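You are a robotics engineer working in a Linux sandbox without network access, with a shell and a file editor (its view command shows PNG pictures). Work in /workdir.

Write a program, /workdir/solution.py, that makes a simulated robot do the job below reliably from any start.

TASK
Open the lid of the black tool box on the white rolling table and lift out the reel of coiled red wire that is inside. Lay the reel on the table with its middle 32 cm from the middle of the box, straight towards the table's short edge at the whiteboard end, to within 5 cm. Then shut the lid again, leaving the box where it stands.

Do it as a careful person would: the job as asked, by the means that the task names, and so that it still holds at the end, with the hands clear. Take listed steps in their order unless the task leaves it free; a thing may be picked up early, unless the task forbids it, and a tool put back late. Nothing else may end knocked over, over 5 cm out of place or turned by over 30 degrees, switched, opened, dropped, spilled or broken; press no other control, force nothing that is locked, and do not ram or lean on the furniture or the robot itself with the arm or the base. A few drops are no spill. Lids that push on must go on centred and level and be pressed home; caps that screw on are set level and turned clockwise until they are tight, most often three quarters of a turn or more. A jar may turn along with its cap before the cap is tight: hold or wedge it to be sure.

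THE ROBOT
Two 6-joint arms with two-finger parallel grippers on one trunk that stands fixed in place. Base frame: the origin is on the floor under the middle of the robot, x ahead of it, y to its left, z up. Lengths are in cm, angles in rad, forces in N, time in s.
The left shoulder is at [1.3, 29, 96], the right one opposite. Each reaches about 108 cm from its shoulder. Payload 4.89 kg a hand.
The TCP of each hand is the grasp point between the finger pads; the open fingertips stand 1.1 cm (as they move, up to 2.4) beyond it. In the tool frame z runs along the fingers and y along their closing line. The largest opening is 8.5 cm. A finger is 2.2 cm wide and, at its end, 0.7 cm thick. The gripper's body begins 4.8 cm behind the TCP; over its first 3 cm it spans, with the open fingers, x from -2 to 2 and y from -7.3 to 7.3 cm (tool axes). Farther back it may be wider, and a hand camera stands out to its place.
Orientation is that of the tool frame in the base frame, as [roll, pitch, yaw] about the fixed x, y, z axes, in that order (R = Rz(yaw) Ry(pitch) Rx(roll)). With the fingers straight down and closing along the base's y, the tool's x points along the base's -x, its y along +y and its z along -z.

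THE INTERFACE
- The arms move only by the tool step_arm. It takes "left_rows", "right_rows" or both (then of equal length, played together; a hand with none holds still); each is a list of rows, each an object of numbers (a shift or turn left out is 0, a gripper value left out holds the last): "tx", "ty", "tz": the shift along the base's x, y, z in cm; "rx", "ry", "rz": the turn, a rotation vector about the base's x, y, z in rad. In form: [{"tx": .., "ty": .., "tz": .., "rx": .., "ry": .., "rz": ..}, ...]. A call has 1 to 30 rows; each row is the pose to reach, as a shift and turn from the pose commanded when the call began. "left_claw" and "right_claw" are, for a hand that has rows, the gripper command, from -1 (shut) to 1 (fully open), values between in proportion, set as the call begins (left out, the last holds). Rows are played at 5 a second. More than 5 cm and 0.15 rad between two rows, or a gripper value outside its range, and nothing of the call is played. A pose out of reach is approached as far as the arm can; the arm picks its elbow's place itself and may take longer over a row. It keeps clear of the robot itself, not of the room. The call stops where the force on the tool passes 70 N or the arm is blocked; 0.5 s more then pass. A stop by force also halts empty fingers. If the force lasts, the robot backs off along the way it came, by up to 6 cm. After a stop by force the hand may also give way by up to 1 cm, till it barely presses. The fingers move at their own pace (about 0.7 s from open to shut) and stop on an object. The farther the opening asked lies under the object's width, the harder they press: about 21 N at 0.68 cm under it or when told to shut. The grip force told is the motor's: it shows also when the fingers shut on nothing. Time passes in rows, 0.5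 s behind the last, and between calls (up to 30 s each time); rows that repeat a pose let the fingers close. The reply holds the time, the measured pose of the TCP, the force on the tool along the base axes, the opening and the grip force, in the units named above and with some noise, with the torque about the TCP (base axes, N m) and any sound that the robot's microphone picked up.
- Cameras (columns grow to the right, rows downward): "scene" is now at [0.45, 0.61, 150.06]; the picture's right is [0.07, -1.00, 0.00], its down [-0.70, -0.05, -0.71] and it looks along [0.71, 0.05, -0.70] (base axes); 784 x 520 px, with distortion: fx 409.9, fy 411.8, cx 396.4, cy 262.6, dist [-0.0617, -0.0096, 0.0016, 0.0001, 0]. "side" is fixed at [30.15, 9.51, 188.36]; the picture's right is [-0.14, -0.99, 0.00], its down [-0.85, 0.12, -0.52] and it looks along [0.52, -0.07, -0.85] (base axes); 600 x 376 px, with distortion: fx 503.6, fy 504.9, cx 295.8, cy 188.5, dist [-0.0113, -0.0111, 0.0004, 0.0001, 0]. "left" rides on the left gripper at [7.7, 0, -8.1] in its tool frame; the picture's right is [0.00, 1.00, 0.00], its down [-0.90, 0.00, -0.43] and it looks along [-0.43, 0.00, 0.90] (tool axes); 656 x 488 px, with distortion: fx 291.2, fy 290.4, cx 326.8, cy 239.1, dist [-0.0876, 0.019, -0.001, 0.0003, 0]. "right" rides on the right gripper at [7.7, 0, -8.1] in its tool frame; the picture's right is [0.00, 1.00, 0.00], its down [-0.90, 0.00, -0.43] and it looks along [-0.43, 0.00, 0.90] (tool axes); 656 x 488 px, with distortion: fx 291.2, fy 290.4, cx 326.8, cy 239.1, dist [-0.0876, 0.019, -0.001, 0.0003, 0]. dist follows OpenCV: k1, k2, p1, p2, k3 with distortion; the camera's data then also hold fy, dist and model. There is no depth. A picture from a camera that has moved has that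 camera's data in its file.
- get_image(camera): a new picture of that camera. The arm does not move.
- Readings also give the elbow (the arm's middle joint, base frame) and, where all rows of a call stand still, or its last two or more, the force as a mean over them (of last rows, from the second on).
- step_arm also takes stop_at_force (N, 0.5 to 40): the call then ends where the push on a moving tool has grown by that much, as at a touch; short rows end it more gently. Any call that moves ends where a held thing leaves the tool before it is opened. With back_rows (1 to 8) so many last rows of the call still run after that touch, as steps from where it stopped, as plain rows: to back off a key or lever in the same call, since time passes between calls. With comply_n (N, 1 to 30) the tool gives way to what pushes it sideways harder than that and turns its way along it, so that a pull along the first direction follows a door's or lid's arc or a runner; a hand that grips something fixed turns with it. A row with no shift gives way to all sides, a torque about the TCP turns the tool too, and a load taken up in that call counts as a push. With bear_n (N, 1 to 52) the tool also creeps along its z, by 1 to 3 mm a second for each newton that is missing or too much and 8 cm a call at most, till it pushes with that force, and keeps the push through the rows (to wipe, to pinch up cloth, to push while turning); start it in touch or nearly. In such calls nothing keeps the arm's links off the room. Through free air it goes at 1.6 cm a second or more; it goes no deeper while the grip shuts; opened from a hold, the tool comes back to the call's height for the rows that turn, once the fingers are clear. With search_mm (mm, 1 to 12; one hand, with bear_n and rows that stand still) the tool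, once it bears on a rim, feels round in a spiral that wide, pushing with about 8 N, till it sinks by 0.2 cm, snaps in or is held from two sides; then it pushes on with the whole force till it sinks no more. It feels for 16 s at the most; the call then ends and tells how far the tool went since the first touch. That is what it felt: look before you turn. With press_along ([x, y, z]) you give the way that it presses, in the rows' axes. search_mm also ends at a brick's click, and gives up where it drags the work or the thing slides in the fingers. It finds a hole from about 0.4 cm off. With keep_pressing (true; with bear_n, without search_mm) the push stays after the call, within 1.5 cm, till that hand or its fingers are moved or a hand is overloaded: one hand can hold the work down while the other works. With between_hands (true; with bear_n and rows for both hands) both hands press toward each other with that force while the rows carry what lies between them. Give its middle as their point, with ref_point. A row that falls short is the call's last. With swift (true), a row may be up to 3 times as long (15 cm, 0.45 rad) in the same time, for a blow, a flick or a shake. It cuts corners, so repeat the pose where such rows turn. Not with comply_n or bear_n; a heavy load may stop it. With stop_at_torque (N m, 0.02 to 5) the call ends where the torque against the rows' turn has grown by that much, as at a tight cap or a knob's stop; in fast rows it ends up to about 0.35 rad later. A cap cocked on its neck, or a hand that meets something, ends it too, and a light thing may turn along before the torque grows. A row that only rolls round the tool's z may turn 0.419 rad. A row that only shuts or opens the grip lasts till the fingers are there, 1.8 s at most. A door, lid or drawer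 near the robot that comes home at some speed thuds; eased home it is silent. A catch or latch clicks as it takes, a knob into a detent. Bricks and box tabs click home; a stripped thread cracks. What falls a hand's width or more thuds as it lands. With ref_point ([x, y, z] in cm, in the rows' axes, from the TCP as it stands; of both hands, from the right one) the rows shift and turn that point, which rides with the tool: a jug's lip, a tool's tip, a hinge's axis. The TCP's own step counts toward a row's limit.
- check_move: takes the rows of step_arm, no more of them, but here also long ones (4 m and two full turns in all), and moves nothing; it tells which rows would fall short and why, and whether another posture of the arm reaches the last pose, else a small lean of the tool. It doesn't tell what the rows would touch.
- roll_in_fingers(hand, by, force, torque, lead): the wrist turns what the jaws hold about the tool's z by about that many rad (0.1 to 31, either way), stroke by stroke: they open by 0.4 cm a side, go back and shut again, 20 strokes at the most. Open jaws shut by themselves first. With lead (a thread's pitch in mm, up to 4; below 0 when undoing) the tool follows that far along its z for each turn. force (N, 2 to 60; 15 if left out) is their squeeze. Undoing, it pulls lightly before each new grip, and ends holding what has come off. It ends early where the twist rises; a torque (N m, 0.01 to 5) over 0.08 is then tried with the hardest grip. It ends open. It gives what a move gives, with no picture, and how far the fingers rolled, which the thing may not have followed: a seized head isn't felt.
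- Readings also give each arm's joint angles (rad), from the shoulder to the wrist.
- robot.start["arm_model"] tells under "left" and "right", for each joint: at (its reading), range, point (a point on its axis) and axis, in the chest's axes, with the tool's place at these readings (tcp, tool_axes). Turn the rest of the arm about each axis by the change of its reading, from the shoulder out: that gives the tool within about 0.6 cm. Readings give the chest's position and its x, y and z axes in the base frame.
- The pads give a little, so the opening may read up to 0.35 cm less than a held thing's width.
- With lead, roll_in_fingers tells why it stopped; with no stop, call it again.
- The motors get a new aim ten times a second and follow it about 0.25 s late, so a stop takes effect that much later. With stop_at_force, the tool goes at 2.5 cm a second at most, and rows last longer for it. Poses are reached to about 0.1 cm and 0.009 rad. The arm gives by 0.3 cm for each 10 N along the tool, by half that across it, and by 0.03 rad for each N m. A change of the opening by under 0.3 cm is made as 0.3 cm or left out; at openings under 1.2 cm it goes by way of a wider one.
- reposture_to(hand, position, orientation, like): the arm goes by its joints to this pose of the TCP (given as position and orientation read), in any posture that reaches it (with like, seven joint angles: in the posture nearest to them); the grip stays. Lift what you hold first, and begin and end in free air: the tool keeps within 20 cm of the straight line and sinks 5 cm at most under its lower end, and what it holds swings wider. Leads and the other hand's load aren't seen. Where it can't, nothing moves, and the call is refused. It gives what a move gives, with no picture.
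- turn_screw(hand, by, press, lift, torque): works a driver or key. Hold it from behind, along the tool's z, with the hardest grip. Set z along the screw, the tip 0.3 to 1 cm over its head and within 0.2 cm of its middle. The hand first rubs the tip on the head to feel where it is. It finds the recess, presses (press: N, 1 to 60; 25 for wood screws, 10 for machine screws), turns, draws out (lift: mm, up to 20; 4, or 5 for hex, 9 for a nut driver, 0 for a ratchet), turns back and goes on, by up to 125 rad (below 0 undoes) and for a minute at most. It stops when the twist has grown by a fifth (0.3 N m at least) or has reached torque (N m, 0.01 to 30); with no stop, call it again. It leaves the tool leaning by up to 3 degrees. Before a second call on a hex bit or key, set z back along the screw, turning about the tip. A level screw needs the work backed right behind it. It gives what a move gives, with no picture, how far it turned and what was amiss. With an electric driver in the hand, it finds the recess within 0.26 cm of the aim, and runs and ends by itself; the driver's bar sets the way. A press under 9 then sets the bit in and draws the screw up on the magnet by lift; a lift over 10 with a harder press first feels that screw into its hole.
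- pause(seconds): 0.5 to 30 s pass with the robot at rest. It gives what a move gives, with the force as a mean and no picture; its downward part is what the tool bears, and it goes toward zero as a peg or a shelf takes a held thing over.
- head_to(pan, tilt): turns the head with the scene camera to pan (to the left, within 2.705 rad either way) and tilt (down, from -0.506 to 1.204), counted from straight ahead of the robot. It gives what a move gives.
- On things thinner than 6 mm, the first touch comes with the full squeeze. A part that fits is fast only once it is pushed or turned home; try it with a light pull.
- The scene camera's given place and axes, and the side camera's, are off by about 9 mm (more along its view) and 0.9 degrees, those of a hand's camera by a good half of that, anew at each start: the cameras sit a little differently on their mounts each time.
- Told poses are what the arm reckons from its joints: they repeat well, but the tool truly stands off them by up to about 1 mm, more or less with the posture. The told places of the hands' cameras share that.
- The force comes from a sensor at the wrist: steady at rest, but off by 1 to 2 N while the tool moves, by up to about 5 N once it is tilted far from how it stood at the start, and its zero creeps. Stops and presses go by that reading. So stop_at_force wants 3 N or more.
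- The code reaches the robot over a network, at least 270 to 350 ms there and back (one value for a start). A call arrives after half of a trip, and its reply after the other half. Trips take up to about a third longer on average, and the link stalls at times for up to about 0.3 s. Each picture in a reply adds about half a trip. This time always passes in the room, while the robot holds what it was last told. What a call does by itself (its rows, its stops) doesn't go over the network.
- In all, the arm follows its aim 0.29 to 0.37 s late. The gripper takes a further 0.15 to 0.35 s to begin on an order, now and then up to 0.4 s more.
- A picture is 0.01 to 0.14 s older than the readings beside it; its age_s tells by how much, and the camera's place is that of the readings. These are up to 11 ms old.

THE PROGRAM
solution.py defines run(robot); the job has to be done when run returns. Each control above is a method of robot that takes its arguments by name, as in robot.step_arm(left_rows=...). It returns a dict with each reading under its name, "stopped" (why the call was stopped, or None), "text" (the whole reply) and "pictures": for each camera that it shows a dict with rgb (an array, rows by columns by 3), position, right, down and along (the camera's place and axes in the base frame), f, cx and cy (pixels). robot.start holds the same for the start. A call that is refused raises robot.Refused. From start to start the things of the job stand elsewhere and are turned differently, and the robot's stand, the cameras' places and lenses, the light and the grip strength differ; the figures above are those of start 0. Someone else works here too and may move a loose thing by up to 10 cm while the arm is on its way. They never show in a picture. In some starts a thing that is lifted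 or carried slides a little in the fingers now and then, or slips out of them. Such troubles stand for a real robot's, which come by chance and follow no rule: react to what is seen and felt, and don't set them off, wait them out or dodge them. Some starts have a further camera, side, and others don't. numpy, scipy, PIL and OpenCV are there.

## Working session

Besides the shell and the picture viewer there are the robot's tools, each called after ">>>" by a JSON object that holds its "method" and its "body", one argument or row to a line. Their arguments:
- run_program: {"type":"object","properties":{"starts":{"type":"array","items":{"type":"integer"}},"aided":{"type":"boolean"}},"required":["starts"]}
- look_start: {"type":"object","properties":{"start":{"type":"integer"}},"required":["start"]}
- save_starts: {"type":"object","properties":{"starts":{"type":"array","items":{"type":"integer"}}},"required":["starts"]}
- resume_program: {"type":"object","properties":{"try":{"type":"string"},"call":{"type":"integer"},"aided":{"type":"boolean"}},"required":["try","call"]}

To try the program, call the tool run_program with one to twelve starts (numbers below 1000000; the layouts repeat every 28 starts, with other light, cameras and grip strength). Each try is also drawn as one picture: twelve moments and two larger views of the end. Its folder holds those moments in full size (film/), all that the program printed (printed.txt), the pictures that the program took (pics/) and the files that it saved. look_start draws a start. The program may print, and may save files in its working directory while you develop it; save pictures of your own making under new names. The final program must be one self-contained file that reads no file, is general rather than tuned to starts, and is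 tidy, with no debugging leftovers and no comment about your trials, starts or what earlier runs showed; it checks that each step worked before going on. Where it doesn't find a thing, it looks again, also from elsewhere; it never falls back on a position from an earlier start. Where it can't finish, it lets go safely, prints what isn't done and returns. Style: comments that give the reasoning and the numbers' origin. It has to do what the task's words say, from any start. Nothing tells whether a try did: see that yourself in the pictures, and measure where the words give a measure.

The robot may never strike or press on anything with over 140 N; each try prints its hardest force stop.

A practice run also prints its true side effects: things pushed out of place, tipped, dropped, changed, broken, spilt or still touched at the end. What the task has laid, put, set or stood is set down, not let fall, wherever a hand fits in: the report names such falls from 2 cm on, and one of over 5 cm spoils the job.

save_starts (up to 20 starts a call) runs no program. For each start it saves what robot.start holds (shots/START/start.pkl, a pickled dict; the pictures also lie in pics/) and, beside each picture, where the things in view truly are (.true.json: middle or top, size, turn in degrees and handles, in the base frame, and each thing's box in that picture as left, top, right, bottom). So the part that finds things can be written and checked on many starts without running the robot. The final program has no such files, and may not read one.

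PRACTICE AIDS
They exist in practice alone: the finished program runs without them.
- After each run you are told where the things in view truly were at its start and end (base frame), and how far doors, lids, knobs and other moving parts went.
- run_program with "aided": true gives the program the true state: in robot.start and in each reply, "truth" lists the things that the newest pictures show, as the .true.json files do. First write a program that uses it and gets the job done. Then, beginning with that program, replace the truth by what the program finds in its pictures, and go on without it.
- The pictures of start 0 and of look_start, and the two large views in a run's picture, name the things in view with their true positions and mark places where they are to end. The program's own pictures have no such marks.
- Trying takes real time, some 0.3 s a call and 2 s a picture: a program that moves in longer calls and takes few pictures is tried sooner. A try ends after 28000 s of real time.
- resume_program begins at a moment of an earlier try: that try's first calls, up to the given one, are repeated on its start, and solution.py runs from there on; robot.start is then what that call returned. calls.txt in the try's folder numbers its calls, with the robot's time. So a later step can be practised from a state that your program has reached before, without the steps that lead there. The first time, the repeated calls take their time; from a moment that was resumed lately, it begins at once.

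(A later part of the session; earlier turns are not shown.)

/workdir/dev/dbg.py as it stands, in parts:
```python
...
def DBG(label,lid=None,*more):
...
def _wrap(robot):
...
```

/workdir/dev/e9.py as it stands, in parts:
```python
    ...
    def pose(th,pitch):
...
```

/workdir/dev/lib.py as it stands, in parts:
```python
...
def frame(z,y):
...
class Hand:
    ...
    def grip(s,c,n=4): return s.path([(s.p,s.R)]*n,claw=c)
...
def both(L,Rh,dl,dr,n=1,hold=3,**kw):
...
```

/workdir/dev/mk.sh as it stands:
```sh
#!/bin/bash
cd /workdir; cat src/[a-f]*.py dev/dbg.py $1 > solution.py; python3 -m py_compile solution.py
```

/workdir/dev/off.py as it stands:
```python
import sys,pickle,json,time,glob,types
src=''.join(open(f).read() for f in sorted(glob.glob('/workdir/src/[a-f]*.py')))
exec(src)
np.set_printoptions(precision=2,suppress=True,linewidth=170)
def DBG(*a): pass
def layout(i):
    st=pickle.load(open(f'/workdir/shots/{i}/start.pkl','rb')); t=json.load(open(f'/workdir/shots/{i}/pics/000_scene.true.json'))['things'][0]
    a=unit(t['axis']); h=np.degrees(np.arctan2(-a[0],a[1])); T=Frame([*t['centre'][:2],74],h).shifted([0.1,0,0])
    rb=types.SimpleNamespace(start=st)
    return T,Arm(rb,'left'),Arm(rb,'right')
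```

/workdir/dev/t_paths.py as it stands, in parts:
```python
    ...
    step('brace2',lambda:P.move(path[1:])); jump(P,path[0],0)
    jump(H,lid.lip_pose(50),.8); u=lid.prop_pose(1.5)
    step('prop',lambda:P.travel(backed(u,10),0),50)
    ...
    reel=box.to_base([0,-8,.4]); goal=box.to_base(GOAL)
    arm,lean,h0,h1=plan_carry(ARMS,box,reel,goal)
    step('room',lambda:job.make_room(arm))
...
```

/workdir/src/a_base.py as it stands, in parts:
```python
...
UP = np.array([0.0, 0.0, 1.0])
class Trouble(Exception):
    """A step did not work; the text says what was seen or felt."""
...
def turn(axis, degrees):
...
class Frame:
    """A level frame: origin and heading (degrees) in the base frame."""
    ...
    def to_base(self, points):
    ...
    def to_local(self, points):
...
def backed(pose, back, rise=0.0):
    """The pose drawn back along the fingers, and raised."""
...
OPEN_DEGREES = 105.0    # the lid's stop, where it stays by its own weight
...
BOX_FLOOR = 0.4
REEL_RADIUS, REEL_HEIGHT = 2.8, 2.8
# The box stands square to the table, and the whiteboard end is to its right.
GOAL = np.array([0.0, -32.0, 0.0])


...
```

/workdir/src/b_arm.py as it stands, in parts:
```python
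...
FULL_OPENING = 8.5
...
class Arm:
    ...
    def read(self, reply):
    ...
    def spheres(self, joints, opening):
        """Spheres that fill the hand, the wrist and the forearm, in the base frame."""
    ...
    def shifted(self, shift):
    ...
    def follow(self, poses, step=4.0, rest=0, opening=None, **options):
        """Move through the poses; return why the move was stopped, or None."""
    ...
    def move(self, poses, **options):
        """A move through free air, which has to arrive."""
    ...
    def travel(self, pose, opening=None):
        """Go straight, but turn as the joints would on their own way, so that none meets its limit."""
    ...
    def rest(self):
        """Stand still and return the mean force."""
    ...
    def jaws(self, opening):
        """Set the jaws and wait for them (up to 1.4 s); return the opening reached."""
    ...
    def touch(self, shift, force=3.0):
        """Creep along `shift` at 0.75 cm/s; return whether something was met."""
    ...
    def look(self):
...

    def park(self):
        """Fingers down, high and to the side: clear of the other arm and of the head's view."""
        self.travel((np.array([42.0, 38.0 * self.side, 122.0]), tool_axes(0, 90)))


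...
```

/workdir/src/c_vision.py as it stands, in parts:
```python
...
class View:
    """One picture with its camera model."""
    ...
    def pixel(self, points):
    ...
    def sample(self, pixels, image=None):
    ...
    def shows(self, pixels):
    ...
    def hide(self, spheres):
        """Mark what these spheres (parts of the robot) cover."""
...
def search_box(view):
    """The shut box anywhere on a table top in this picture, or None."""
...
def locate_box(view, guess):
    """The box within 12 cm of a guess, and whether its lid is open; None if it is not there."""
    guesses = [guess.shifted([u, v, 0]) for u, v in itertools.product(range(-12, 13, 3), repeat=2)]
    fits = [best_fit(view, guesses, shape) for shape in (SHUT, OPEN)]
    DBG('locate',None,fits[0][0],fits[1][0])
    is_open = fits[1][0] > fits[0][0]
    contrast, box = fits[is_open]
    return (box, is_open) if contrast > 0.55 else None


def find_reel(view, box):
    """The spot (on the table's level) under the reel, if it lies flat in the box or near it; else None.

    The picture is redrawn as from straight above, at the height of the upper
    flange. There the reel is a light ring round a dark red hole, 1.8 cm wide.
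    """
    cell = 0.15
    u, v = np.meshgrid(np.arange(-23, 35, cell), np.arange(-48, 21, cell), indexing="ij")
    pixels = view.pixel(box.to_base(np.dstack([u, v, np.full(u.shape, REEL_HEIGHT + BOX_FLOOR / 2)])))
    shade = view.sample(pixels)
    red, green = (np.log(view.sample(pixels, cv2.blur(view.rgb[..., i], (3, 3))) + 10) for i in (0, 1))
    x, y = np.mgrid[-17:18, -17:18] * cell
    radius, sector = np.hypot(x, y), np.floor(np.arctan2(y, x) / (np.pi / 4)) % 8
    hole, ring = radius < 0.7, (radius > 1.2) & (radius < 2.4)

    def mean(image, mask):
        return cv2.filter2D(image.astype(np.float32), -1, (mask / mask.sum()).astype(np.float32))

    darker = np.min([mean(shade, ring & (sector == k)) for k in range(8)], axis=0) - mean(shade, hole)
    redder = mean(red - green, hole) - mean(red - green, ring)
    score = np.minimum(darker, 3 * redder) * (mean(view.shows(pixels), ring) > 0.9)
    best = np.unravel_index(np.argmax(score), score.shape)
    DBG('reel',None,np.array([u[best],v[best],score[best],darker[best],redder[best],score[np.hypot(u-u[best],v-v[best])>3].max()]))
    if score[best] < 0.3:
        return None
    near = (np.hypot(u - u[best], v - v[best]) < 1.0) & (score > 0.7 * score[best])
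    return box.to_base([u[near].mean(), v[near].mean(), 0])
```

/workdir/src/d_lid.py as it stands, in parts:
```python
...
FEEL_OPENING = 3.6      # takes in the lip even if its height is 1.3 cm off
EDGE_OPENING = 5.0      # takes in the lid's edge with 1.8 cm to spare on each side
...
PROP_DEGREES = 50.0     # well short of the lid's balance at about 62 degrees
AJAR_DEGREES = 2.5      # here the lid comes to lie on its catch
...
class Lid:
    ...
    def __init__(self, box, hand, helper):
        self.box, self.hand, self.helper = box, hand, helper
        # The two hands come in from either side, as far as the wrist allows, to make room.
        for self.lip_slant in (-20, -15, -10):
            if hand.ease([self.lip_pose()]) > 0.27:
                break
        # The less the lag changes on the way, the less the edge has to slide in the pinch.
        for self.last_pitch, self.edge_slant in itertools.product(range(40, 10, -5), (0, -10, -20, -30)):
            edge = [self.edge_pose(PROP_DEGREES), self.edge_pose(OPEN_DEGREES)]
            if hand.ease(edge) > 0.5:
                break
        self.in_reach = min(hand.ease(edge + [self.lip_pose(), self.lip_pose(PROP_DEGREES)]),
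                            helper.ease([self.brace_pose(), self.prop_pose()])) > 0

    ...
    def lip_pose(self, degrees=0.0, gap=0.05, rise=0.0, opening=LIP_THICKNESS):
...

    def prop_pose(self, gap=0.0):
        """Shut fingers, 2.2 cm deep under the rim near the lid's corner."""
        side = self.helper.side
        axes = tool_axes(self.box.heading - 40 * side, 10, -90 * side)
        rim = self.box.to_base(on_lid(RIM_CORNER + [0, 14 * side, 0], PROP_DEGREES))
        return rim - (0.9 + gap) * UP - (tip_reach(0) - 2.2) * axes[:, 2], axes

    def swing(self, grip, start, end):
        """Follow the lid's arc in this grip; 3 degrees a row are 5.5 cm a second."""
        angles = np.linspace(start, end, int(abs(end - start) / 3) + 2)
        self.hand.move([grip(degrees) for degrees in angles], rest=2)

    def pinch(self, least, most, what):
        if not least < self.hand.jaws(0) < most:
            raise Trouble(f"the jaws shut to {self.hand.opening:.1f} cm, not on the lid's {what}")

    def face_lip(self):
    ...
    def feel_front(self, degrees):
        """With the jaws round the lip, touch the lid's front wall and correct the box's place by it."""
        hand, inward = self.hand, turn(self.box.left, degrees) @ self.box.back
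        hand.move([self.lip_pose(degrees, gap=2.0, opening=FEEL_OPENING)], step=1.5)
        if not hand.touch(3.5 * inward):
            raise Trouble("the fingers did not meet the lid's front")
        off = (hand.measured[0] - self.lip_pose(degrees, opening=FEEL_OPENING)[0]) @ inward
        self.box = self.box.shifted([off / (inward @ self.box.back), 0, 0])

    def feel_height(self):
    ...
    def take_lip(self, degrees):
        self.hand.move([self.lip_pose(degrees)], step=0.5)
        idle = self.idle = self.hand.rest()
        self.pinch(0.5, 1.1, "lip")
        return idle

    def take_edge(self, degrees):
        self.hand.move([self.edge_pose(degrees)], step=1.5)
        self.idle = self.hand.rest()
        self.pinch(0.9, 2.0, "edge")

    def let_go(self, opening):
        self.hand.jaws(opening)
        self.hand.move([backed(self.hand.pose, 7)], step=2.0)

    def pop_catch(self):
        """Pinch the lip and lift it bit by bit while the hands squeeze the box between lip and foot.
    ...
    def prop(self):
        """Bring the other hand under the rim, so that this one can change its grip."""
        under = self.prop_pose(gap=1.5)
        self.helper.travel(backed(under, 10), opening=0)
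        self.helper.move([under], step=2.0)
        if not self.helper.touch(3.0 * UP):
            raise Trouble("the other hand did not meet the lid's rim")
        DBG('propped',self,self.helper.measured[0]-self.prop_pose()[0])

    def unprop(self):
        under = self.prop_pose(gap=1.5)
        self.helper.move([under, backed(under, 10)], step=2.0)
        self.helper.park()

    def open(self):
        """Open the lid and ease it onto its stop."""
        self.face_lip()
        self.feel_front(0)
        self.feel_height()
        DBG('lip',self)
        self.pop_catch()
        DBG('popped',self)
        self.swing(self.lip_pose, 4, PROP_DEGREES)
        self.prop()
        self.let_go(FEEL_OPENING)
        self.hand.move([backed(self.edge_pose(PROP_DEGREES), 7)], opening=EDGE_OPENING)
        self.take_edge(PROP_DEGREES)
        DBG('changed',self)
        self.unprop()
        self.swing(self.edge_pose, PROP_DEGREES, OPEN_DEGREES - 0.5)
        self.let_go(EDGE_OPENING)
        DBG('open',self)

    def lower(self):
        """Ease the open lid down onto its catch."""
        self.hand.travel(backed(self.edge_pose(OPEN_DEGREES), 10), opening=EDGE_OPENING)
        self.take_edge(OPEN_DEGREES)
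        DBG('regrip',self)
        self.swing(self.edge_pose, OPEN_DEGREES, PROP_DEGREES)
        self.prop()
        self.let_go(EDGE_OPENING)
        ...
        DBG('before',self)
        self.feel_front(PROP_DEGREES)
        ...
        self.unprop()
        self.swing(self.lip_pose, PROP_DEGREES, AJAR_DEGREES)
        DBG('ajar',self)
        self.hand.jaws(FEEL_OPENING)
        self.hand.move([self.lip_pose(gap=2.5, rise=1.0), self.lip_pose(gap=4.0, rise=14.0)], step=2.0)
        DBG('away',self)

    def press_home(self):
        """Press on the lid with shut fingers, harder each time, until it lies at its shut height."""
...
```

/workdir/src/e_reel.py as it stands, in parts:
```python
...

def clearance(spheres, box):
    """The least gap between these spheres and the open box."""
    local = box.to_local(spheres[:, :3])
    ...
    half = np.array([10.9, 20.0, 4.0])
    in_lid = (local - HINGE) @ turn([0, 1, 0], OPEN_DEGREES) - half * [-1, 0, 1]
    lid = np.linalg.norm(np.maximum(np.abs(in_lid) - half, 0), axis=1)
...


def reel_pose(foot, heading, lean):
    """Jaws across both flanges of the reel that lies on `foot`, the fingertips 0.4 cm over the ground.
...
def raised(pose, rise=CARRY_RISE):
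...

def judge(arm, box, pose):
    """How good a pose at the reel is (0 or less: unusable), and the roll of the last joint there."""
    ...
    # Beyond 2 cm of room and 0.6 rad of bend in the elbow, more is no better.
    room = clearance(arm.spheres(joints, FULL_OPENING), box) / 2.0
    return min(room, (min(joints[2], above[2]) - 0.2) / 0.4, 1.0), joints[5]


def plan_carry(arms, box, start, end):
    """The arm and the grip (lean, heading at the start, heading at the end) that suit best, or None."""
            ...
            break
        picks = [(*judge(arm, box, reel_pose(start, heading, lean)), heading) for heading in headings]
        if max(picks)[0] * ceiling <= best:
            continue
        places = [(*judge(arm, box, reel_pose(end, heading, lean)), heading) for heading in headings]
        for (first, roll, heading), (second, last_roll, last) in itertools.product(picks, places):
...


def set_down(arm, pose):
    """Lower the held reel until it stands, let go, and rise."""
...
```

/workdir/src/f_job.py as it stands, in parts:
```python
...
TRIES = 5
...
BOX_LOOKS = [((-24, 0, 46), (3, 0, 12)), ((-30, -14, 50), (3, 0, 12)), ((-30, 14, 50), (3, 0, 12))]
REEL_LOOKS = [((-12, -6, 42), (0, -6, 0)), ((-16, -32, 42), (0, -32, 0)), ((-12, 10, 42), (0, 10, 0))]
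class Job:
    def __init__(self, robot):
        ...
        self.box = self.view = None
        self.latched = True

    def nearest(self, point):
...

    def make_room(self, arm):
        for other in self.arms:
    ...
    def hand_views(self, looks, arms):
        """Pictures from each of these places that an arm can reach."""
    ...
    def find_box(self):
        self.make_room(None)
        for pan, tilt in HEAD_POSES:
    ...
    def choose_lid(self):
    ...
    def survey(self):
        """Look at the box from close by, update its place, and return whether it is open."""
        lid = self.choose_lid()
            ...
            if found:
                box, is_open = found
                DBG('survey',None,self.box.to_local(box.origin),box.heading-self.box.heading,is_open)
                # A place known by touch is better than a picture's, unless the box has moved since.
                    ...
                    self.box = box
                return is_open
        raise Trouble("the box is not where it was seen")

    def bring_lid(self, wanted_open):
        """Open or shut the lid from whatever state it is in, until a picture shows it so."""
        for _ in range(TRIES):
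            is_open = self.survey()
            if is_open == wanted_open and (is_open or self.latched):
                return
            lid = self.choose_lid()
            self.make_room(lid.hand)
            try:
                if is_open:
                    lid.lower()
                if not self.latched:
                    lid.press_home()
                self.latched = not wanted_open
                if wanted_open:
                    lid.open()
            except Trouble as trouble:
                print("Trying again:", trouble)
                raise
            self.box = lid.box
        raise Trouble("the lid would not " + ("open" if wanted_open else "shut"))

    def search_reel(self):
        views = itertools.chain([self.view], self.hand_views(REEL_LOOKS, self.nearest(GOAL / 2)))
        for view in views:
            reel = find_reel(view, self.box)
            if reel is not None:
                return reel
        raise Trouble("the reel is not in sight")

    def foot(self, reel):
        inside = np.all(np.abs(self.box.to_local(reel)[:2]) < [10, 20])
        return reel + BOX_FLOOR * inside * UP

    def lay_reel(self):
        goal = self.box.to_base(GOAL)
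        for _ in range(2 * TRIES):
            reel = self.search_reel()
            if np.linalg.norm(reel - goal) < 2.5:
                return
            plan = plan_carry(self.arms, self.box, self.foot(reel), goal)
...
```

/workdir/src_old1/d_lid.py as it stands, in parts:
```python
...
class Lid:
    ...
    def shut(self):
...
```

View /workdir/runs/017_start10/film/03_55s.png

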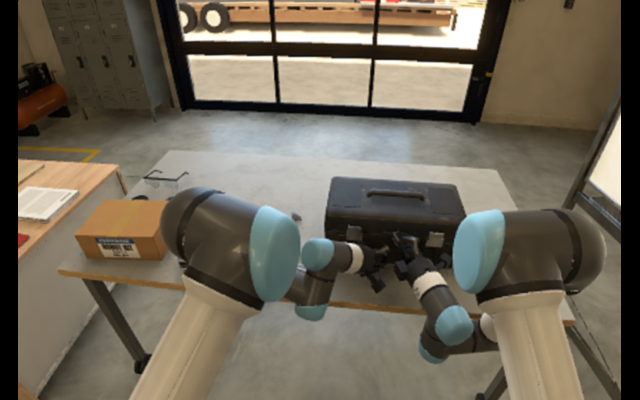

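```bash
cd /workdir && python3 dev/t_paths.py $(seq 0 27) > /tmp/paths.txt 2>&1; grep -v -E "^ +(pick|carry|place|prop2) " /tmp/paths.txt | grep -v "brace2.*box 1.3"; grep -E "^ +(pick|carry|place|prop2) " /tmp/paths.txt | grep -E "other|clut|q 0.[0-3]|q -" ; cat dev/t_coarse.py
```

```text
0 [86.57  9.53] -45 left left 0 60.0 60.0
1 [85.  32.2] 0 left left -8 120.0 120.0
2 [88.6 13. ] 0 left right -24 240.0 240.0
3 [80.77  8.33] -45 left left 0 60.0 60.0
4 [81.27  7.83] -45 left left 0 60.0 60.0
5 [86.67  9.53] -45 left left 0 60.0 60.0
6 [85.  23.4] 0 left left 16 300.0 330.0
7 [85.  28.1] 0 left left -16 120.0 120.0
8 [85.27 10.93] -45 left left 0 60.0 60.0
9 [86.2 13. ] 0 left right -16 240.0 240.0
10 [ 85.  -10.4] 0 right right 0 60.0 60.0
11 [85.   2.1] 0 left right 0 60.0 60.0
12 [85. -6.] 0 right right 0 60.0 60.0
13 [85.5 13. ] 0 left right -16 240.0 240.0
14 [85.  -6.1] 0 right right 0 60.0 60.0
15 [90.  33.6] 0 left left 16 300.0 330.0
16 [84.5 13. ] 0 left right -16 240.0 240.0
17 [85.  25.4] 0 left left -16 120.0 120.0
18 [81.7 18. ] 0 left right -16 240.0 240.0
19 [85.  15.8] 0 left right -16 240.0 240.0
20 [82.3 18. ] 0 left right -16 240.0 240.0
21 [85. -1.] 0 right right 0 60.0 60.0
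22 [85.  18.4] 0 left left 24 270.0 330.0
23 [81.6 18. ] 0 left right -16 240.0 240.0
24 [85.   3.2] 0 left right -8 270.0 270.0
25 [84.7 13. ] 0 left right -16 240.0 240.0
26 [81.9 18. ] 0 left right -16 240.0 240.0
27 [85.  -0.7] 0 right right 0 60.0 60.0
     prop2 right 3 q 1.48 lim 0.67 dq 0.08 lid -0.25
     pick left 4 q 0.83 lim 0.79 dq 0.08 box -7.12 tab 1.60
     carry left 11 q 0.77 lim 0.73 dq 0.08 box -7.24
     place left 8 q 1.00 lim 0.97 dq 0.08 tab 1.20
     prop2 right 3 q 1.07 lim 0.87 dq 0.15 lid -0.25
     pick left 4 q 1.12 lim 0.94 dq 0.08 box -7.31 tab 1.73
     carry left 11 q 0.62 lim 0.59 dq 0.11 box -7.10
     place left 8 q 0.62 lim 0.59 dq 0.08 tab 1.33
     prop2 right 3 q 1.02 lim 0.97 dq 0.12 lid -0.25
     pick right 4 q 0.70 lim 0.61 dq 0.08 box -7.66 tab 1.89
     carry right 11 q 0.65 lim 0.61 dq 0.10 box -6.91
     place right 8 q 1.10 lim 0.91 dq 0.07 tab 1.49
     prop2 right 3 q 1.65 lim 0.63 dq 0.07 lid -0.25
     pick left 4 q 1.07 lim 1.00 dq 0.08 box -7.12 tab 1.60
     carry left 11 q 1.02 lim 0.98 dq 0.08 box -7.24
     place left 8 q 1.15 lim 1.06 dq 0.08 tab 1.20
     prop2 right 3 q 1.65 lim 0.64 dq 0.07 lid -0.25
     pick left 4 q 1.03 lim 0.99 dq 0.08 box -7.12 tab 1.60
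     carry left 11 q 0.98 lim 0.95 dq 0.08 box -7.24
     place left 8 q 1.12 lim 1.04 dq 0.08 tab 1.20
     prop2 right 3 q 1.48 lim 0.67 dq 0.08 lid -0.25
     pick left 4 q 0.82 lim 0.79 dq 0.08 box -7.12 tab 1.60
     carry left 11 q 0.76 lim 0.73 dq 0.08 box -7.24
     place left 8 q 1.00 lim 0.96 dq 0.08 tab 1.20
     prop2 right 3 q 1.20 lim 0.97 dq 0.13 lid -0.25
     pick left 4 q 1.14 lim 1.00 dq 0.08 box -7.49 tab 1.83
     carry left 11 q 0.60 lim 0.57 dq 0.13 box -6.99
     place left 8 q 0.60 lim 0.57 dq 0.08 tab 1.43
     prop2 right 3 q 1.18 lim 0.92 dq 0.14 lid -0.25
     pick left 4 q 1.19 lim 0.91 dq 0.08 box -7.49 tab 1.83
     carry left 11 q 0.72 lim 0.61 dq 0.10 box -6.99
     place left 8 q 0.72 lim 0.61 dq 0.08 tab 1.43
     prop2 right 3 q 1.48 lim 0.64 dq 0.07 lid -0.25
     pick left 4 q 0.93 lim 0.89 dq 0.08 box -7.12 tab 1.60
     carry left 11 q 0.87 lim 0.84 dq 0.08 box -7.24
     place left 8 q 1.09 lim 1.03 dq 0.08 tab 1.20
     prop2 right 3 q 1.03 lim 0.93 dq 0.12 lid -0.25
     pick right 4 q 0.65 lim 0.60 dq 0.08 box -7.49 tab 1.83
     carry right 11 q 0.59 lim 0.55 dq 0.12 box -6.99
     place right 8 q 1.09 lim 0.90 dq 0.08 tab 1.43
     prop2 left 3 q 0.98 lim 0.90 dq 0.11 lid -0.25
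     pick right 4 q 0.92 lim 0.88 dq 0.08 box -7.12 tab 1.60
     carry right 11 q 0.86 lim 0.83 dq 0.08 box -7.24
     place right 8 q 1.05 lim 1.01 dq 0.08 tab 1.20
     prop2 right 3 q 0.83 lim 0.88 dq 0.10 lid -0.25
     pick right 4 q 0.64 lim 0.60 dq 0.09 box -7.12 tab 1.60
     carry right 11 q 0.56 lim 0.53 dq 0.11 box -7.24
     place right 8 q 1.00 lim 0.97 dq 0.08 tab 1.20
     prop2 left 3 q 0.90 lim 0.89 dq 0.11 lid -0.25
     pick right 4 q 0.84 lim 0.81 dq 0.08 box -7.12 tab 1.60
     carry right 11 q 0.78 lim 0.75 dq 0.08 box -7.24
     place right 8 q 1.04 lim 1.01 dq 0.08 tab 1.20
     prop2 right 3 q 1.03 lim 0.92 dq 0.12 lid -0.25
     pick right 4 q 0.70 lim 0.60 dq 0.08 box -7.49 tab 1.83
     carry right 11 q 0.64 lim 0.60 dq 0.11 box -6.99
     place right 8 q 1.12 lim 0.89 dq 0.08 tab 1.43
     prop2 left 3 q 0.90 lim 0.89 dq 0.11 lid -0.25
     pick right 4 q 0.84 lim 0.81 dq 0.08 box -7.12 tab 1.60
     carry right 11 q 0.78 lim 0.75 dq 0.08 box -7.24
     place right 8 q 1.04 lim 1.01 dq 0.08 tab 1.20
     prop2 right 3 q 0.80 lim 0.74 dq 0.19 lid -0.24
     pick left 4 q 1.00 lim 0.94 dq 0.08 box -7.49 tab 1.83
     carry left 11 q 0.65 lim 0.62 dq 0.12 box -6.99
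     place left 8 q 0.65 lim 0.62 dq 0.08 tab 1.43
     prop2 right 3 q 1.03 lim 0.90 dq 0.11 lid -0.25
     pick right 4 q 0.76 lim 0.60 dq 0.08 box -7.49 tab 1.83
     carry right 11 q 0.70 lim 0.60 dq 0.11 box -6.99
     place right 8 q 1.17 lim 0.89 dq 0.08 tab 1.43
     prop2 right 3 q 1.23 lim 0.95 dq 0.13 lid -0.25
     pick left 4 q 1.16 lim 0.87 dq 0.08 box -7.49 tab 1.83
     carry left 11 q 0.62 lim 0.58 dq 0.12 box -6.99
     place left 8 q 0.62 lim 0.58 dq 0.08 tab 1.43
     prop2 right 3 q 1.13 lim 0.89 dq 0.12 lid -0.25
     pick right 4 q 0.75 lim 0.53 dq 0.08 box -7.49 tab 1.83
     carry right 11 q 0.69 lim 0.53 dq 0.12 box -6.99
     place right 8 q 1.23 lim 0.82 dq 0.08 tab 1.43
     prop2 right 3 q 1.08 lim 0.93 dq 0.12 lid -0.25
     pick right 4 q 0.63 lim 0.57 dq 0.08 box -7.49 tab 1.83
     carry right 11 q 0.56 lim 0.53 dq 0.13 box -6.99
     place right 8 q 1.11 lim 0.86 dq 0.08 tab 1.43
     prop2 right 3 q 1.12 lim 0.90 dq 0.12 lid -0.25
     pick right 4 q 0.71 lim 0.53 dq 0.08 box -7.49 tab 1.83
     carry right 11 q 0.65 lim 0.53 dq 0.12 box -6.99
     place right 8 q 1.20 lim 0.82 dq 0.08 tab 1.43
     prop2 left 3 q 0.81 lim 0.88 dq 0.10 lid -0.25
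     pick right 4 q 0.73 lim 0.69 dq 0.08 box -7.12 tab 1.60
     carry right 11 q 0.66 lim 0.63 dq 0.09 box -7.24
     place right 8 q 1.03 lim 0.99 dq 0.08 tab 1.20
     prop2 right 3 q 1.12 lim 0.94 dq 0.12 lid -0.25
     pick left 4 q 0.98 lim 0.92 dq 0.08 box -6.52 tab 1.89
     carry left 13 q 0.64 lim 0.61 dq 0.17 box -6.91
     place left 8 q 0.64 lim 0.61 dq 0.07 box 2.53 tab 1.49
     prop2 right 3 q 1.13 lim 0.88 dq 0.12 lid -0.25
     pick right 4 q 0.75 lim 0.53 dq 0.08 box -7.49 tab 1.83
     carry right 11 q 0.70 lim 0.53 dq 0.12 box -6.99
     place right 8 q 1.23 lim 0.82 dq 0.08 tab 1.43
     prop2 right 3 q 0.85 lim 0.88 dq 0.10 lid -0.25
     pick right 4 q 0.72 lim 0.68 dq 0.08 box -6.52 tab 1.73
     carry right 11 q 0.65 lim 0.61 dq 0.09 box -7.10
     place right 8 q 1.02 lim 0.99 dq 0.08 tab 1.33
     prop2 right 3 q 1.03 lim 0.91 dq 0.11 lid -0.25
     pick right 4 q 0.74 lim 0.60 dq 0.08 box -7.49 tab 1.83
     carry right 11 q 0.69 lim 0.60 dq 0.11 box -6.99
     place right 8 q 1.16 lim 0.89 dq 0.08 tab 1.43
     prop2 right 3 q 1.13 lim 0.89 dq 0.12 lid -0.25
     pick right 4 q 0.74 lim 0.53 dq 0.08 box -7.49 tab 1.83
     carry right 11 q 0.68 lim 0.53 dq 0.12 box -6.99
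     place right 8 q 1.22 lim 0.82 dq 0.08 tab 1.43
     prop2 left 3 q 0.80 lim 0.88 dq 0.10 lid -0.25
     pick right 4 q 0.72 lim 0.68 dq 0.08 box -7.12 tab 1.60
     carry right 11 q 0.65 lim 0.62 dq 0.09 box -7.24
     place right 8 q 1.02 lim 0.99 dq 0.08 tab 1.20
import sys,pickle,json,time
TABLE_HEIGHT=74.
exec(open('src/a_base.py').read()+open('src/c_vision.py').read())
np.set_printoptions(precision=2,suppress=True)
for i in range(28):
    st=pickle.load(open(f'shots/{i}/start.pkl','rb')); t=json.load(open(f'shots/{i}/pics/000_scene.true.json'))['things'][0]
    a=unit(t['axis']); h=np.degrees(np.arctan2(-a[0],a[1])); T=Frame([*t['centre'][:2],74],h).shifted([0.1,0,0])
    v=View(st['pictures']['scene']); t0=time.time(); b=search_box(v)
    print(i,None if b is None else (T.to_local(b.origin)[:2],round(b.heading-h,1),round(outline_contrast(v,b,SHUT,0.7),2),round(float(clasp_contrast(v,b)),2)),round(time.time()-t0,1))
```

```bash
cd /workdir && cat > dev/t_table.py <<'E'
exec(open('/workdir/dev/off.py').read())
def table_heading(view, box):
    def straightness(heading):
        u, v = np.meshgrid(np.arange(-45, -12, 0.5), np.arange(-60, 60, 1.0), indexing="ij")
        pixels = view.pixel(Frame(box.origin, heading).to_base(np.dstack([u, v, 0 * u])))
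        shade, seen = view.sample(pixels), view.shows(pixels)
        steps = np.clip(np.abs(shade[2:] - shade[:-2]), 0, 0.15) * (seen[2:] & seen[:-2]) / 0.15
        return steps.sum(axis=1).max()-np.median(steps.sum(axis=1))
    hs=box.heading + np.arange(-45, 45, 0.5)
    sc=np.array([straightness(h) for h in hs])
    k=sc.argmax()
    return hs[k],sc[k],sc[np.abs(hs-hs[k])>6].max()
for i in range(28):
    box,L,R=layout(i); st=L.robot.start
    v=View(st['pictures']['scene'])
    for a in (L,R): v.hide(a.spheres(a.joints,a.opening))
    b=search_box(v)
    if b is None: print(i,None); continue
    t0=time.time(); h,s,s2=table_heading(v,b)
    print(i,round(b.heading-box.heading,1),round(h-box.heading,1),round(s),round(s2),round(time.time()-t0,2))
E
python3 dev/t_table.py
```

```text
0 0.4 0.9 80 26 0.4
1 -0.1 -0.1 89 27 0.39
2 1.3 0.3 92 27 0.42
3 3.0 -1.0 77 32 0.38
4 0.8 0.3 76 32 0.38
5 -0.3 -0.3 84 31 0.45
6 2.1 1.1 89 28 0.35
7 -1.1 -0.6 94 31 0.38
8 0.6 1.1 82 29 0.46
9 -0.5 -1.0 91 24 0.37
10 -1.1 -1.6 50 39 0.42
11 0.2 0.2 79 24 0.41
12 0.8 0.8 91 32 0.49
13 -0.6 -1.1 89 27 0.4
14 1.3 1.3 90 28 0.39
15 0.7 0.7 86 24 0.4
16 -0.4 -0.9 91 27 0.37
17 0.3 0.8 88 29 0.37
18 -1.7 -1.7 81 24 0.38
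19 0.8 0.3 87 24 0.43
20 -0.6 -0.6 92 26 0.37
21 -0.2 0.3 87 31 0.42
22 -0.3 -0.3 86 27 0.41
23 0.6 0.1 86 26 0.42
24 -0.3 -0.3 94 29 0.41
25 -0.2 -0.2 90 26 0.4
26 -0.4 -0.9 92 36 0.44
27 0.9 0.9 95 26 0.37
```

```bash
cd /workdir && cp -r src src_old2 && python3 - <<'E'
def sub(p,pairs):
    s=open(p).read()
    for old,new in pairs:
        assert s.count(old)==1,(p,old,s.count(old))
        s=s.replace(old,new)
    open(p,'w').write(s)

sub('src/a_base.py',[("""# The box stands square to the table, and the whiteboard end is to its right.
GOAL = np.array([0.0, -32.0, 0.0])
""","""# In the table's axes. Seen from the robot's side, the whiteboard end is the right one.
GOAL = np.array([0.0, -32.0, 0.0])
""")])

sub('src/b_arm.py',[("""    def park(self):""","""    def withdraw(self):
        \"\"\"Draw back along the fingers and then rise, as far as that goes.\"\"\"
        self.follow([backed(self.pose, 8), backed(self.pose, 8, 10)], step=2.0)
        self.pose = self.measured

    def park(self):""")])

sub('src/c_vision.py',[("""def find_reel(view, box):""","""def find_table(view, box):
    \"\"\"The table's frame at the box, from the long straight edge in front of it; None if there is none.\"\"\"
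    u, v = np.meshgrid(np.arange(-45, -12, 0.5), np.arange(-60, 60, 1.0), indexing="ij")

    def edge_length(frame):
        pixels = view.pixel(frame.to_base(np.dstack([u, v, np.zeros(u.shape)])))
        shade, seen = view.sample(pixels), view.shows(pixels)
        lengths = (np.minimum(np.abs(shade[2:] - shade[:-2]) / 0.15, 1) * (seen[2:] & seen[:-2])).sum(axis=1)
        return lengths.max() - np.median(lengths)

    table = max((Frame(box.origin, box.heading + degrees) for degrees in np.arange(-45, 45)), key=edge_length)
    DBG('table',None,table.heading-box.heading,edge_length(table))
    return table if edge_length(table) > 45 else None


def find_reel(view, box):"""),
("return (box, is_open) if contrast > 0.55 else None","return (box, is_open) if contrast > 0.45 else None")])

sub('src/d_lid.py',[
("""        self.box, self.hand, self.helper = box, hand, helper
""","""        self.box, self.hand, self.helper = box, hand, helper
        self.grip, self.propped = None, False       # what holds the lid just now
"""),
("def prop_pose(self, gap=0.0):","def prop_pose(self, degrees=PROP_DEGREES, gap=0.0):"),
("[0, 14 * side, 0], PROP_DEGREES))","[0, 14 * side, 0], degrees))"),
("""    def swing(self, grip, start, end):
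        \"\"\"Follow the lid's arc in this grip; 3 degrees a row are 5.5 cm a second.\"\"\"
        angles = np.linspace(start, end, int(abs(end - start) / 3) + 2)
        self.hand.move([grip(degrees) for degrees in angles], rest=2)

    def pinch(self, least, most, what):
        if not least < self.hand.jaws(0) < most:
            raise Trouble(f"the jaws shut to {self.hand.opening:.1f} cm, not on the lid's {what}")
""","""    def swing(self, start, end):
        \"\"\"Follow the lid's arc in the present grip; 3 degrees a row are 5.5 cm a second.\"\"\"
        angles = np.linspace(start, end, int(abs(end - start) / 3) + 2)
        self.hand.move([self.grip(degrees) for degrees in angles], rest=2)
        if self.hand.opening < 0.4:
            raise Trouble("the lid slipped out of the fingers")

    def pinch(self, grip, least, most):
        if not least < self.hand.jaws(0) < most:
            raise Trouble(f"the jaws shut to {self.hand.opening:.1f} cm, which does not fit the lid")
        self.grip = grip
"""),
("""        self.box = self.box.shifted([off / (inward @ self.box.back), 0, 0])
""","""        # With no box under the lid only the upper finger touches, where the wall has leant in by 0.25 cm.
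        off -= 0.25 if degrees else 0.0
        self.box = self.box.shifted([off / (inward @ self.box.back), 0, 0])
"""),
('self.pinch(0.5, 1.1, "lip")','self.pinch(self.lip_pose, 0.5, 1.2)'),
('self.pinch(0.9, 2.0, "edge")','self.pinch(self.edge_pose, 0.9, 2.0)'),
("""    def let_go(self, opening):
        self.hand.jaws(opening)
        self.hand.move([backed(self.hand.pose, 7)], step=2.0)
""","""    def let_go(self, opening):
        self.grip = None
        self.hand.jaws(opening)
        self.hand.move([backed(self.hand.pose, 7)], step=2.0)
"""),
("""            raise Trouble("the other hand did not meet the lid's rim")
""","""            raise Trouble("the other hand did not meet the lid's rim")
        self.propped = True
"""),
("""    def unprop(self):
""","""    def unprop(self):
        self.propped = False
"""),
("self.swing(self.lip_pose, 4, PROP_DEGREES)","self.swing(4, PROP_DEGREES)"),
("self.swing(self.edge_pose, PROP_DEGREES, OPEN_DEGREES - 0.5)","self.swing(PROP_DEGREES, OPEN_DEGREES - 0.5)"),
("self.swing(self.edge_pose, OPEN_DEGREES, PROP_DEGREES)","self.swing(OPEN_DEGREES, PROP_DEGREES)"),
("""        self.swing(self.lip_pose, PROP_DEGREES, AJAR_DEGREES)
        DBG('ajar',self)
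        self.hand.jaws(FEEL_OPENING)
        self.hand.move([self.lip_pose(gap=2.5, rise=1.0), self.lip_pose(gap=4.0, rise=14.0)], step=2.0)
""","""        self.swing(PROP_DEGREES, AJAR_DEGREES)
        DBG('ajar',self)
        self.grip = None
        self.hand.jaws(FEEL_OPENING)
        self.hand.move([self.lip_pose(gap=2.5, rise=1.0), self.lip_pose(gap=4.0, rise=14.0)], step=2.0)
"""),
])
s=open('src/d_lid.py').read().rstrip('\n')+'''

    def ease_off(self):
        """After a trouble, bring the lid to a rest with whichever hand has it, and withdraw both."""
        hand, helper = self.hand, self.helper
        if self.grip and hand.opening > 0.4:
            self.propped = False
            helper.withdraw()
            now = min(range(round(OPEN_DEGREES)), key=lambda d: np.linalg.norm(self.grip(d)[0] - hand.pose[0]))
            end = OPEN_DEGREES if self.grip == self.edge_pose else min(now, AJAR_DEGREES)
            hand.follow([self.grip(degrees) for degrees in np.linspace(now, end, 20)])
        hand.jaws(EDGE_OPENING)
        hand.withdraw()
        if self.propped:
            # At 7 degrees the fingers still fit between the lid and the box.
            helper.follow([self.prop_pose(degrees) for degrees in np.linspace(PROP_DEGREES, 7, 20)])
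        helper.withdraw()
'''
open('src/d_lid.py','w').write(s)

sub('src/e_reel.py',[
("""def clearance(spheres, box):
    \"\"\"The least gap between these spheres and the open box.\"\"\"""","""def clearance(spheres, box, degrees):
    \"\"\"The least gap between these spheres and the box with its lid at this angle.\"\"\""""),
("turn([0, 1, 0], OPEN_DEGREES) - half","turn([0, 1, 0], degrees) - half"),
("def judge(arm, box, pose):","def judge(arm, pose, box, degrees):"),
("FULL_OPENING), box) / 2.0","FULL_OPENING), box, degrees) / 2.0"),
("def plan_carry(arms, box, start, end):","def plan_carry(arms, start, end, box, degrees):"),
("judge(arm, box, reel_pose(start, heading, lean))","judge(arm, reel_pose(start, heading, lean), box, degrees)"),
("judge(arm, box, reel_pose(end, heading, lean))","judge(arm, reel_pose(end, heading, lean), box, degrees)"),
])
s=open('src/e_reel.py').read()
s=s[:s.index('def set_down')]+'''def holds_reel(arm):
    # Sunk in the fingers, it is still held by its coil, which is a little narrower than the flanges.
    return 2 * REEL_RADIUS - 1.5 < arm.opening < 2 * REEL_RADIUS + 0.5


def set_down(arm, pose):
    """From above this pose, lower the held reel until it stands."""
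    arm.move([raised(pose, 3.0)], step=2.0)
    # A reel that has slid in the fingers lands early; a second touch tells that from a false stop.
    landed = arm.touch(-4.0 * UP)
    if landed and arm.measured[0][2] > pose[0][2] + 0.5:
        landed = arm.touch((pose[0][2] - 1.0 - arm.pose[0][2]) * UP)
    DBG('landed',None,landed,arm.measured[0]-pose[0],arm.opening)
    if not landed:
        raise Trouble("the reel did not meet the table")


def carry(arm, pick, place):
    """From above the reel: take it, lift it over the rim, set it down, and rise."""
    try:
        arm.move([raised(pick, 5.0)], step=2.0)
        arm.rest()
        arm.move([pick], step=0.4, stop_at_force=5.0)
        arm.jaws(0)
        DBG('gripped',None,arm.opening)
        if not holds_reel(arm):
            raise Trouble(f"the jaws shut to {arm.opening:.1f} cm, not on the reel")
        arm.move([raised(pick, 1.0), raised(pick), raised(place)], step=1.5)
        DBG('carried',None,arm.opening)
        if not holds_reel(arm):
            raise Trouble("the reel slipped out of the fingers")
        set_down(arm, place)
    except Trouble:
        if holds_reel(arm):
            nearer = min(pick, place, key=lambda pose: np.linalg.norm((pose[0] - arm.pose[0])[:2]))
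            arm.follow([raised(nearer, max(3.0, arm.pose[0][2] - nearer[0][2]))], step=1.5)
            set_down(arm, nearer)
        raise
    finally:
        arm.jaws(FULL_OPENING)
        arm.follow([raised(arm.pose, raised(pick)[0][2] - arm.pose[0][2])], step=2.0)
'''
open('src/e_reel.py','w').write(s)

s=open('src/f_job.py').read()
s=s[:s.index('    def bring_lid')]+'''    def bring_lid(self, wanted_open):
        """Open or shut the lid from whatever state it is in, until a picture shows it so."""
        for tries_left in range(TRIES, -1, -1):
            self.survey()
            if self.is_open == wanted_open and (self.is_open or self.latched):
                return
            if not tries_left:
                raise Trouble("the lid would not " + ("open" if wanted_open else "shut"))
            lid = self.choose_lid()
            self.make_room(lid.hand)
            try:
                if self.is_open:
                    lid.lower()
                if not self.latched:
                    lid.press_home()
                self.latched = not wanted_open
                if wanted_open:
                    lid.open()
                self.box = lid.box
            except Trouble as trouble:
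                print(f"Easing off, as {trouble}.")
                lid.ease_off()

    def search(self, find, looks, what):
        """Look for a thing in the latest picture, then from other places."""
        for view in itertools.chain([self.view], self.hand_views(looks, self.nearest(GOAL / 2))):
            found = find(view, self.box)
            if found is not None:
                return found
        raise Trouble(f"{what} is not in sight")

    def foot(self, reel):
        inside = np.all(np.abs(self.box.to_local(reel)[:2]) < [10, 20])
        return reel + BOX_FLOOR * inside * UP

    def lay_reel(self):
        """Carry the reel from wherever it is seen, until a picture shows it on its place."""
        goal = self.search(find_table, BOX_LOOKS, "the table's edge").to_base(GOAL)
        for _ in range(2 * TRIES):
            reel = self.search(find_reel, REEL_LOOKS, "the reel")
            if np.linalg.norm(reel - goal) < 2.5:
                return
            plan = plan_carry(self.arms, self.foot(reel), goal, self.box, OPEN_DEGREES * self.is_open)
            if plan is None:
                raise Trouble("the reel is out of reach")
            arm, lean, heading, last_heading = plan
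            DBG('plan',None,arm.name,lean,heading-self.box.heading,last_heading-self.box.heading)
            self.make_room(arm)
            arm.travel(raised(reel_pose(self.foot(reel), heading, lean)), opening=FULL_OPENING)
            # A last look from right above, as the reel may have been moved meanwhile.
            self.view = arm.look()
            seen = find_reel(self.view, self.box)
            if seen is None or np.linalg.norm(seen - reel) > 1.5:
                continue
            try:
                carry(arm, reel_pose(self.foot(seen), heading, lean), reel_pose(goal, last_heading, lean))
            except Trouble as trouble:
                print(f"Looking for the reel again, as {trouble}.")
            self.view = arm.look()
        raise Trouble("the reel would not stay on its place")


def run(robot):
    _wrap(robot)
    job = Job(robot)
    steps = [("find the box", job.find_box),
             ("open the lid", lambda: job.bring_lid(True)),
             ("lay the reel on the table", job.lay_reel),
             ("shut the lid", lambda: job.bring_lid(False)),
             ("see that the reel is still on its place", job.lay_reel),
             ("park the hands", job.make_room)]
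    for index, (_, step) in enumerate(steps):
        try:
            step()
        except Trouble as trouble:
            print(f"Stopped, as {trouble}. Not done:", "; ".join(name for name, _ in steps[index:]))
            return
    print("The reel lies on its place and the lid is shut.")
'''
s=s.replace("def make_room(self, arm):","def make_room(self, arm=None):").replace("self.make_room(None)","self.make_room()")
s=s.replace("        self.latched = True\n","        self.is_open, self.latched = False, True\n")
s=s.replace('"""Look at the box from close by, update its place, and return whether it is open."""','"""Look at the box from close by, to learn its place and whether it is open."""')
s=s.replace("box, is_open = found","box, self.is_open = found").replace("box.heading-self.box.heading,is_open)","box.heading-self.box.heading,self.is_open)").replace("                return is_open\n","                return\n")
open('src/f_job.py','w').write(s)
E
sed -i 's/plan_carry(ARMS,box,reel,goal)/plan_carry(ARMS,reel,goal,box,105)/; s/lid.prop_pose(1.5)/lid.prop_pose(gap=1.5)/' dev/t_paths.py; dev/mk.sh && python3 dev/t_paths.py 8
```

```text
8 [85.27 10.93] -45 left left 0 60.0 60.0
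     brace2 right 8 q 1.18 lim 0.75 dq 0.16 box 1.34 tab 1.71 lid 2.53 other 1.70
     prop2 right 3 q 1.48 lim 0.64 dq 0.07 lid -0.25
     pick left 4 q 0.93 lim 0.89 dq 0.08 box -7.12 tab 1.60
     carry left 11 q 0.87 lim 0.84 dq 0.08 box -7.24
     place left 8 q 1.09 lim 1.03 dq 0.08 tab 1.20
```

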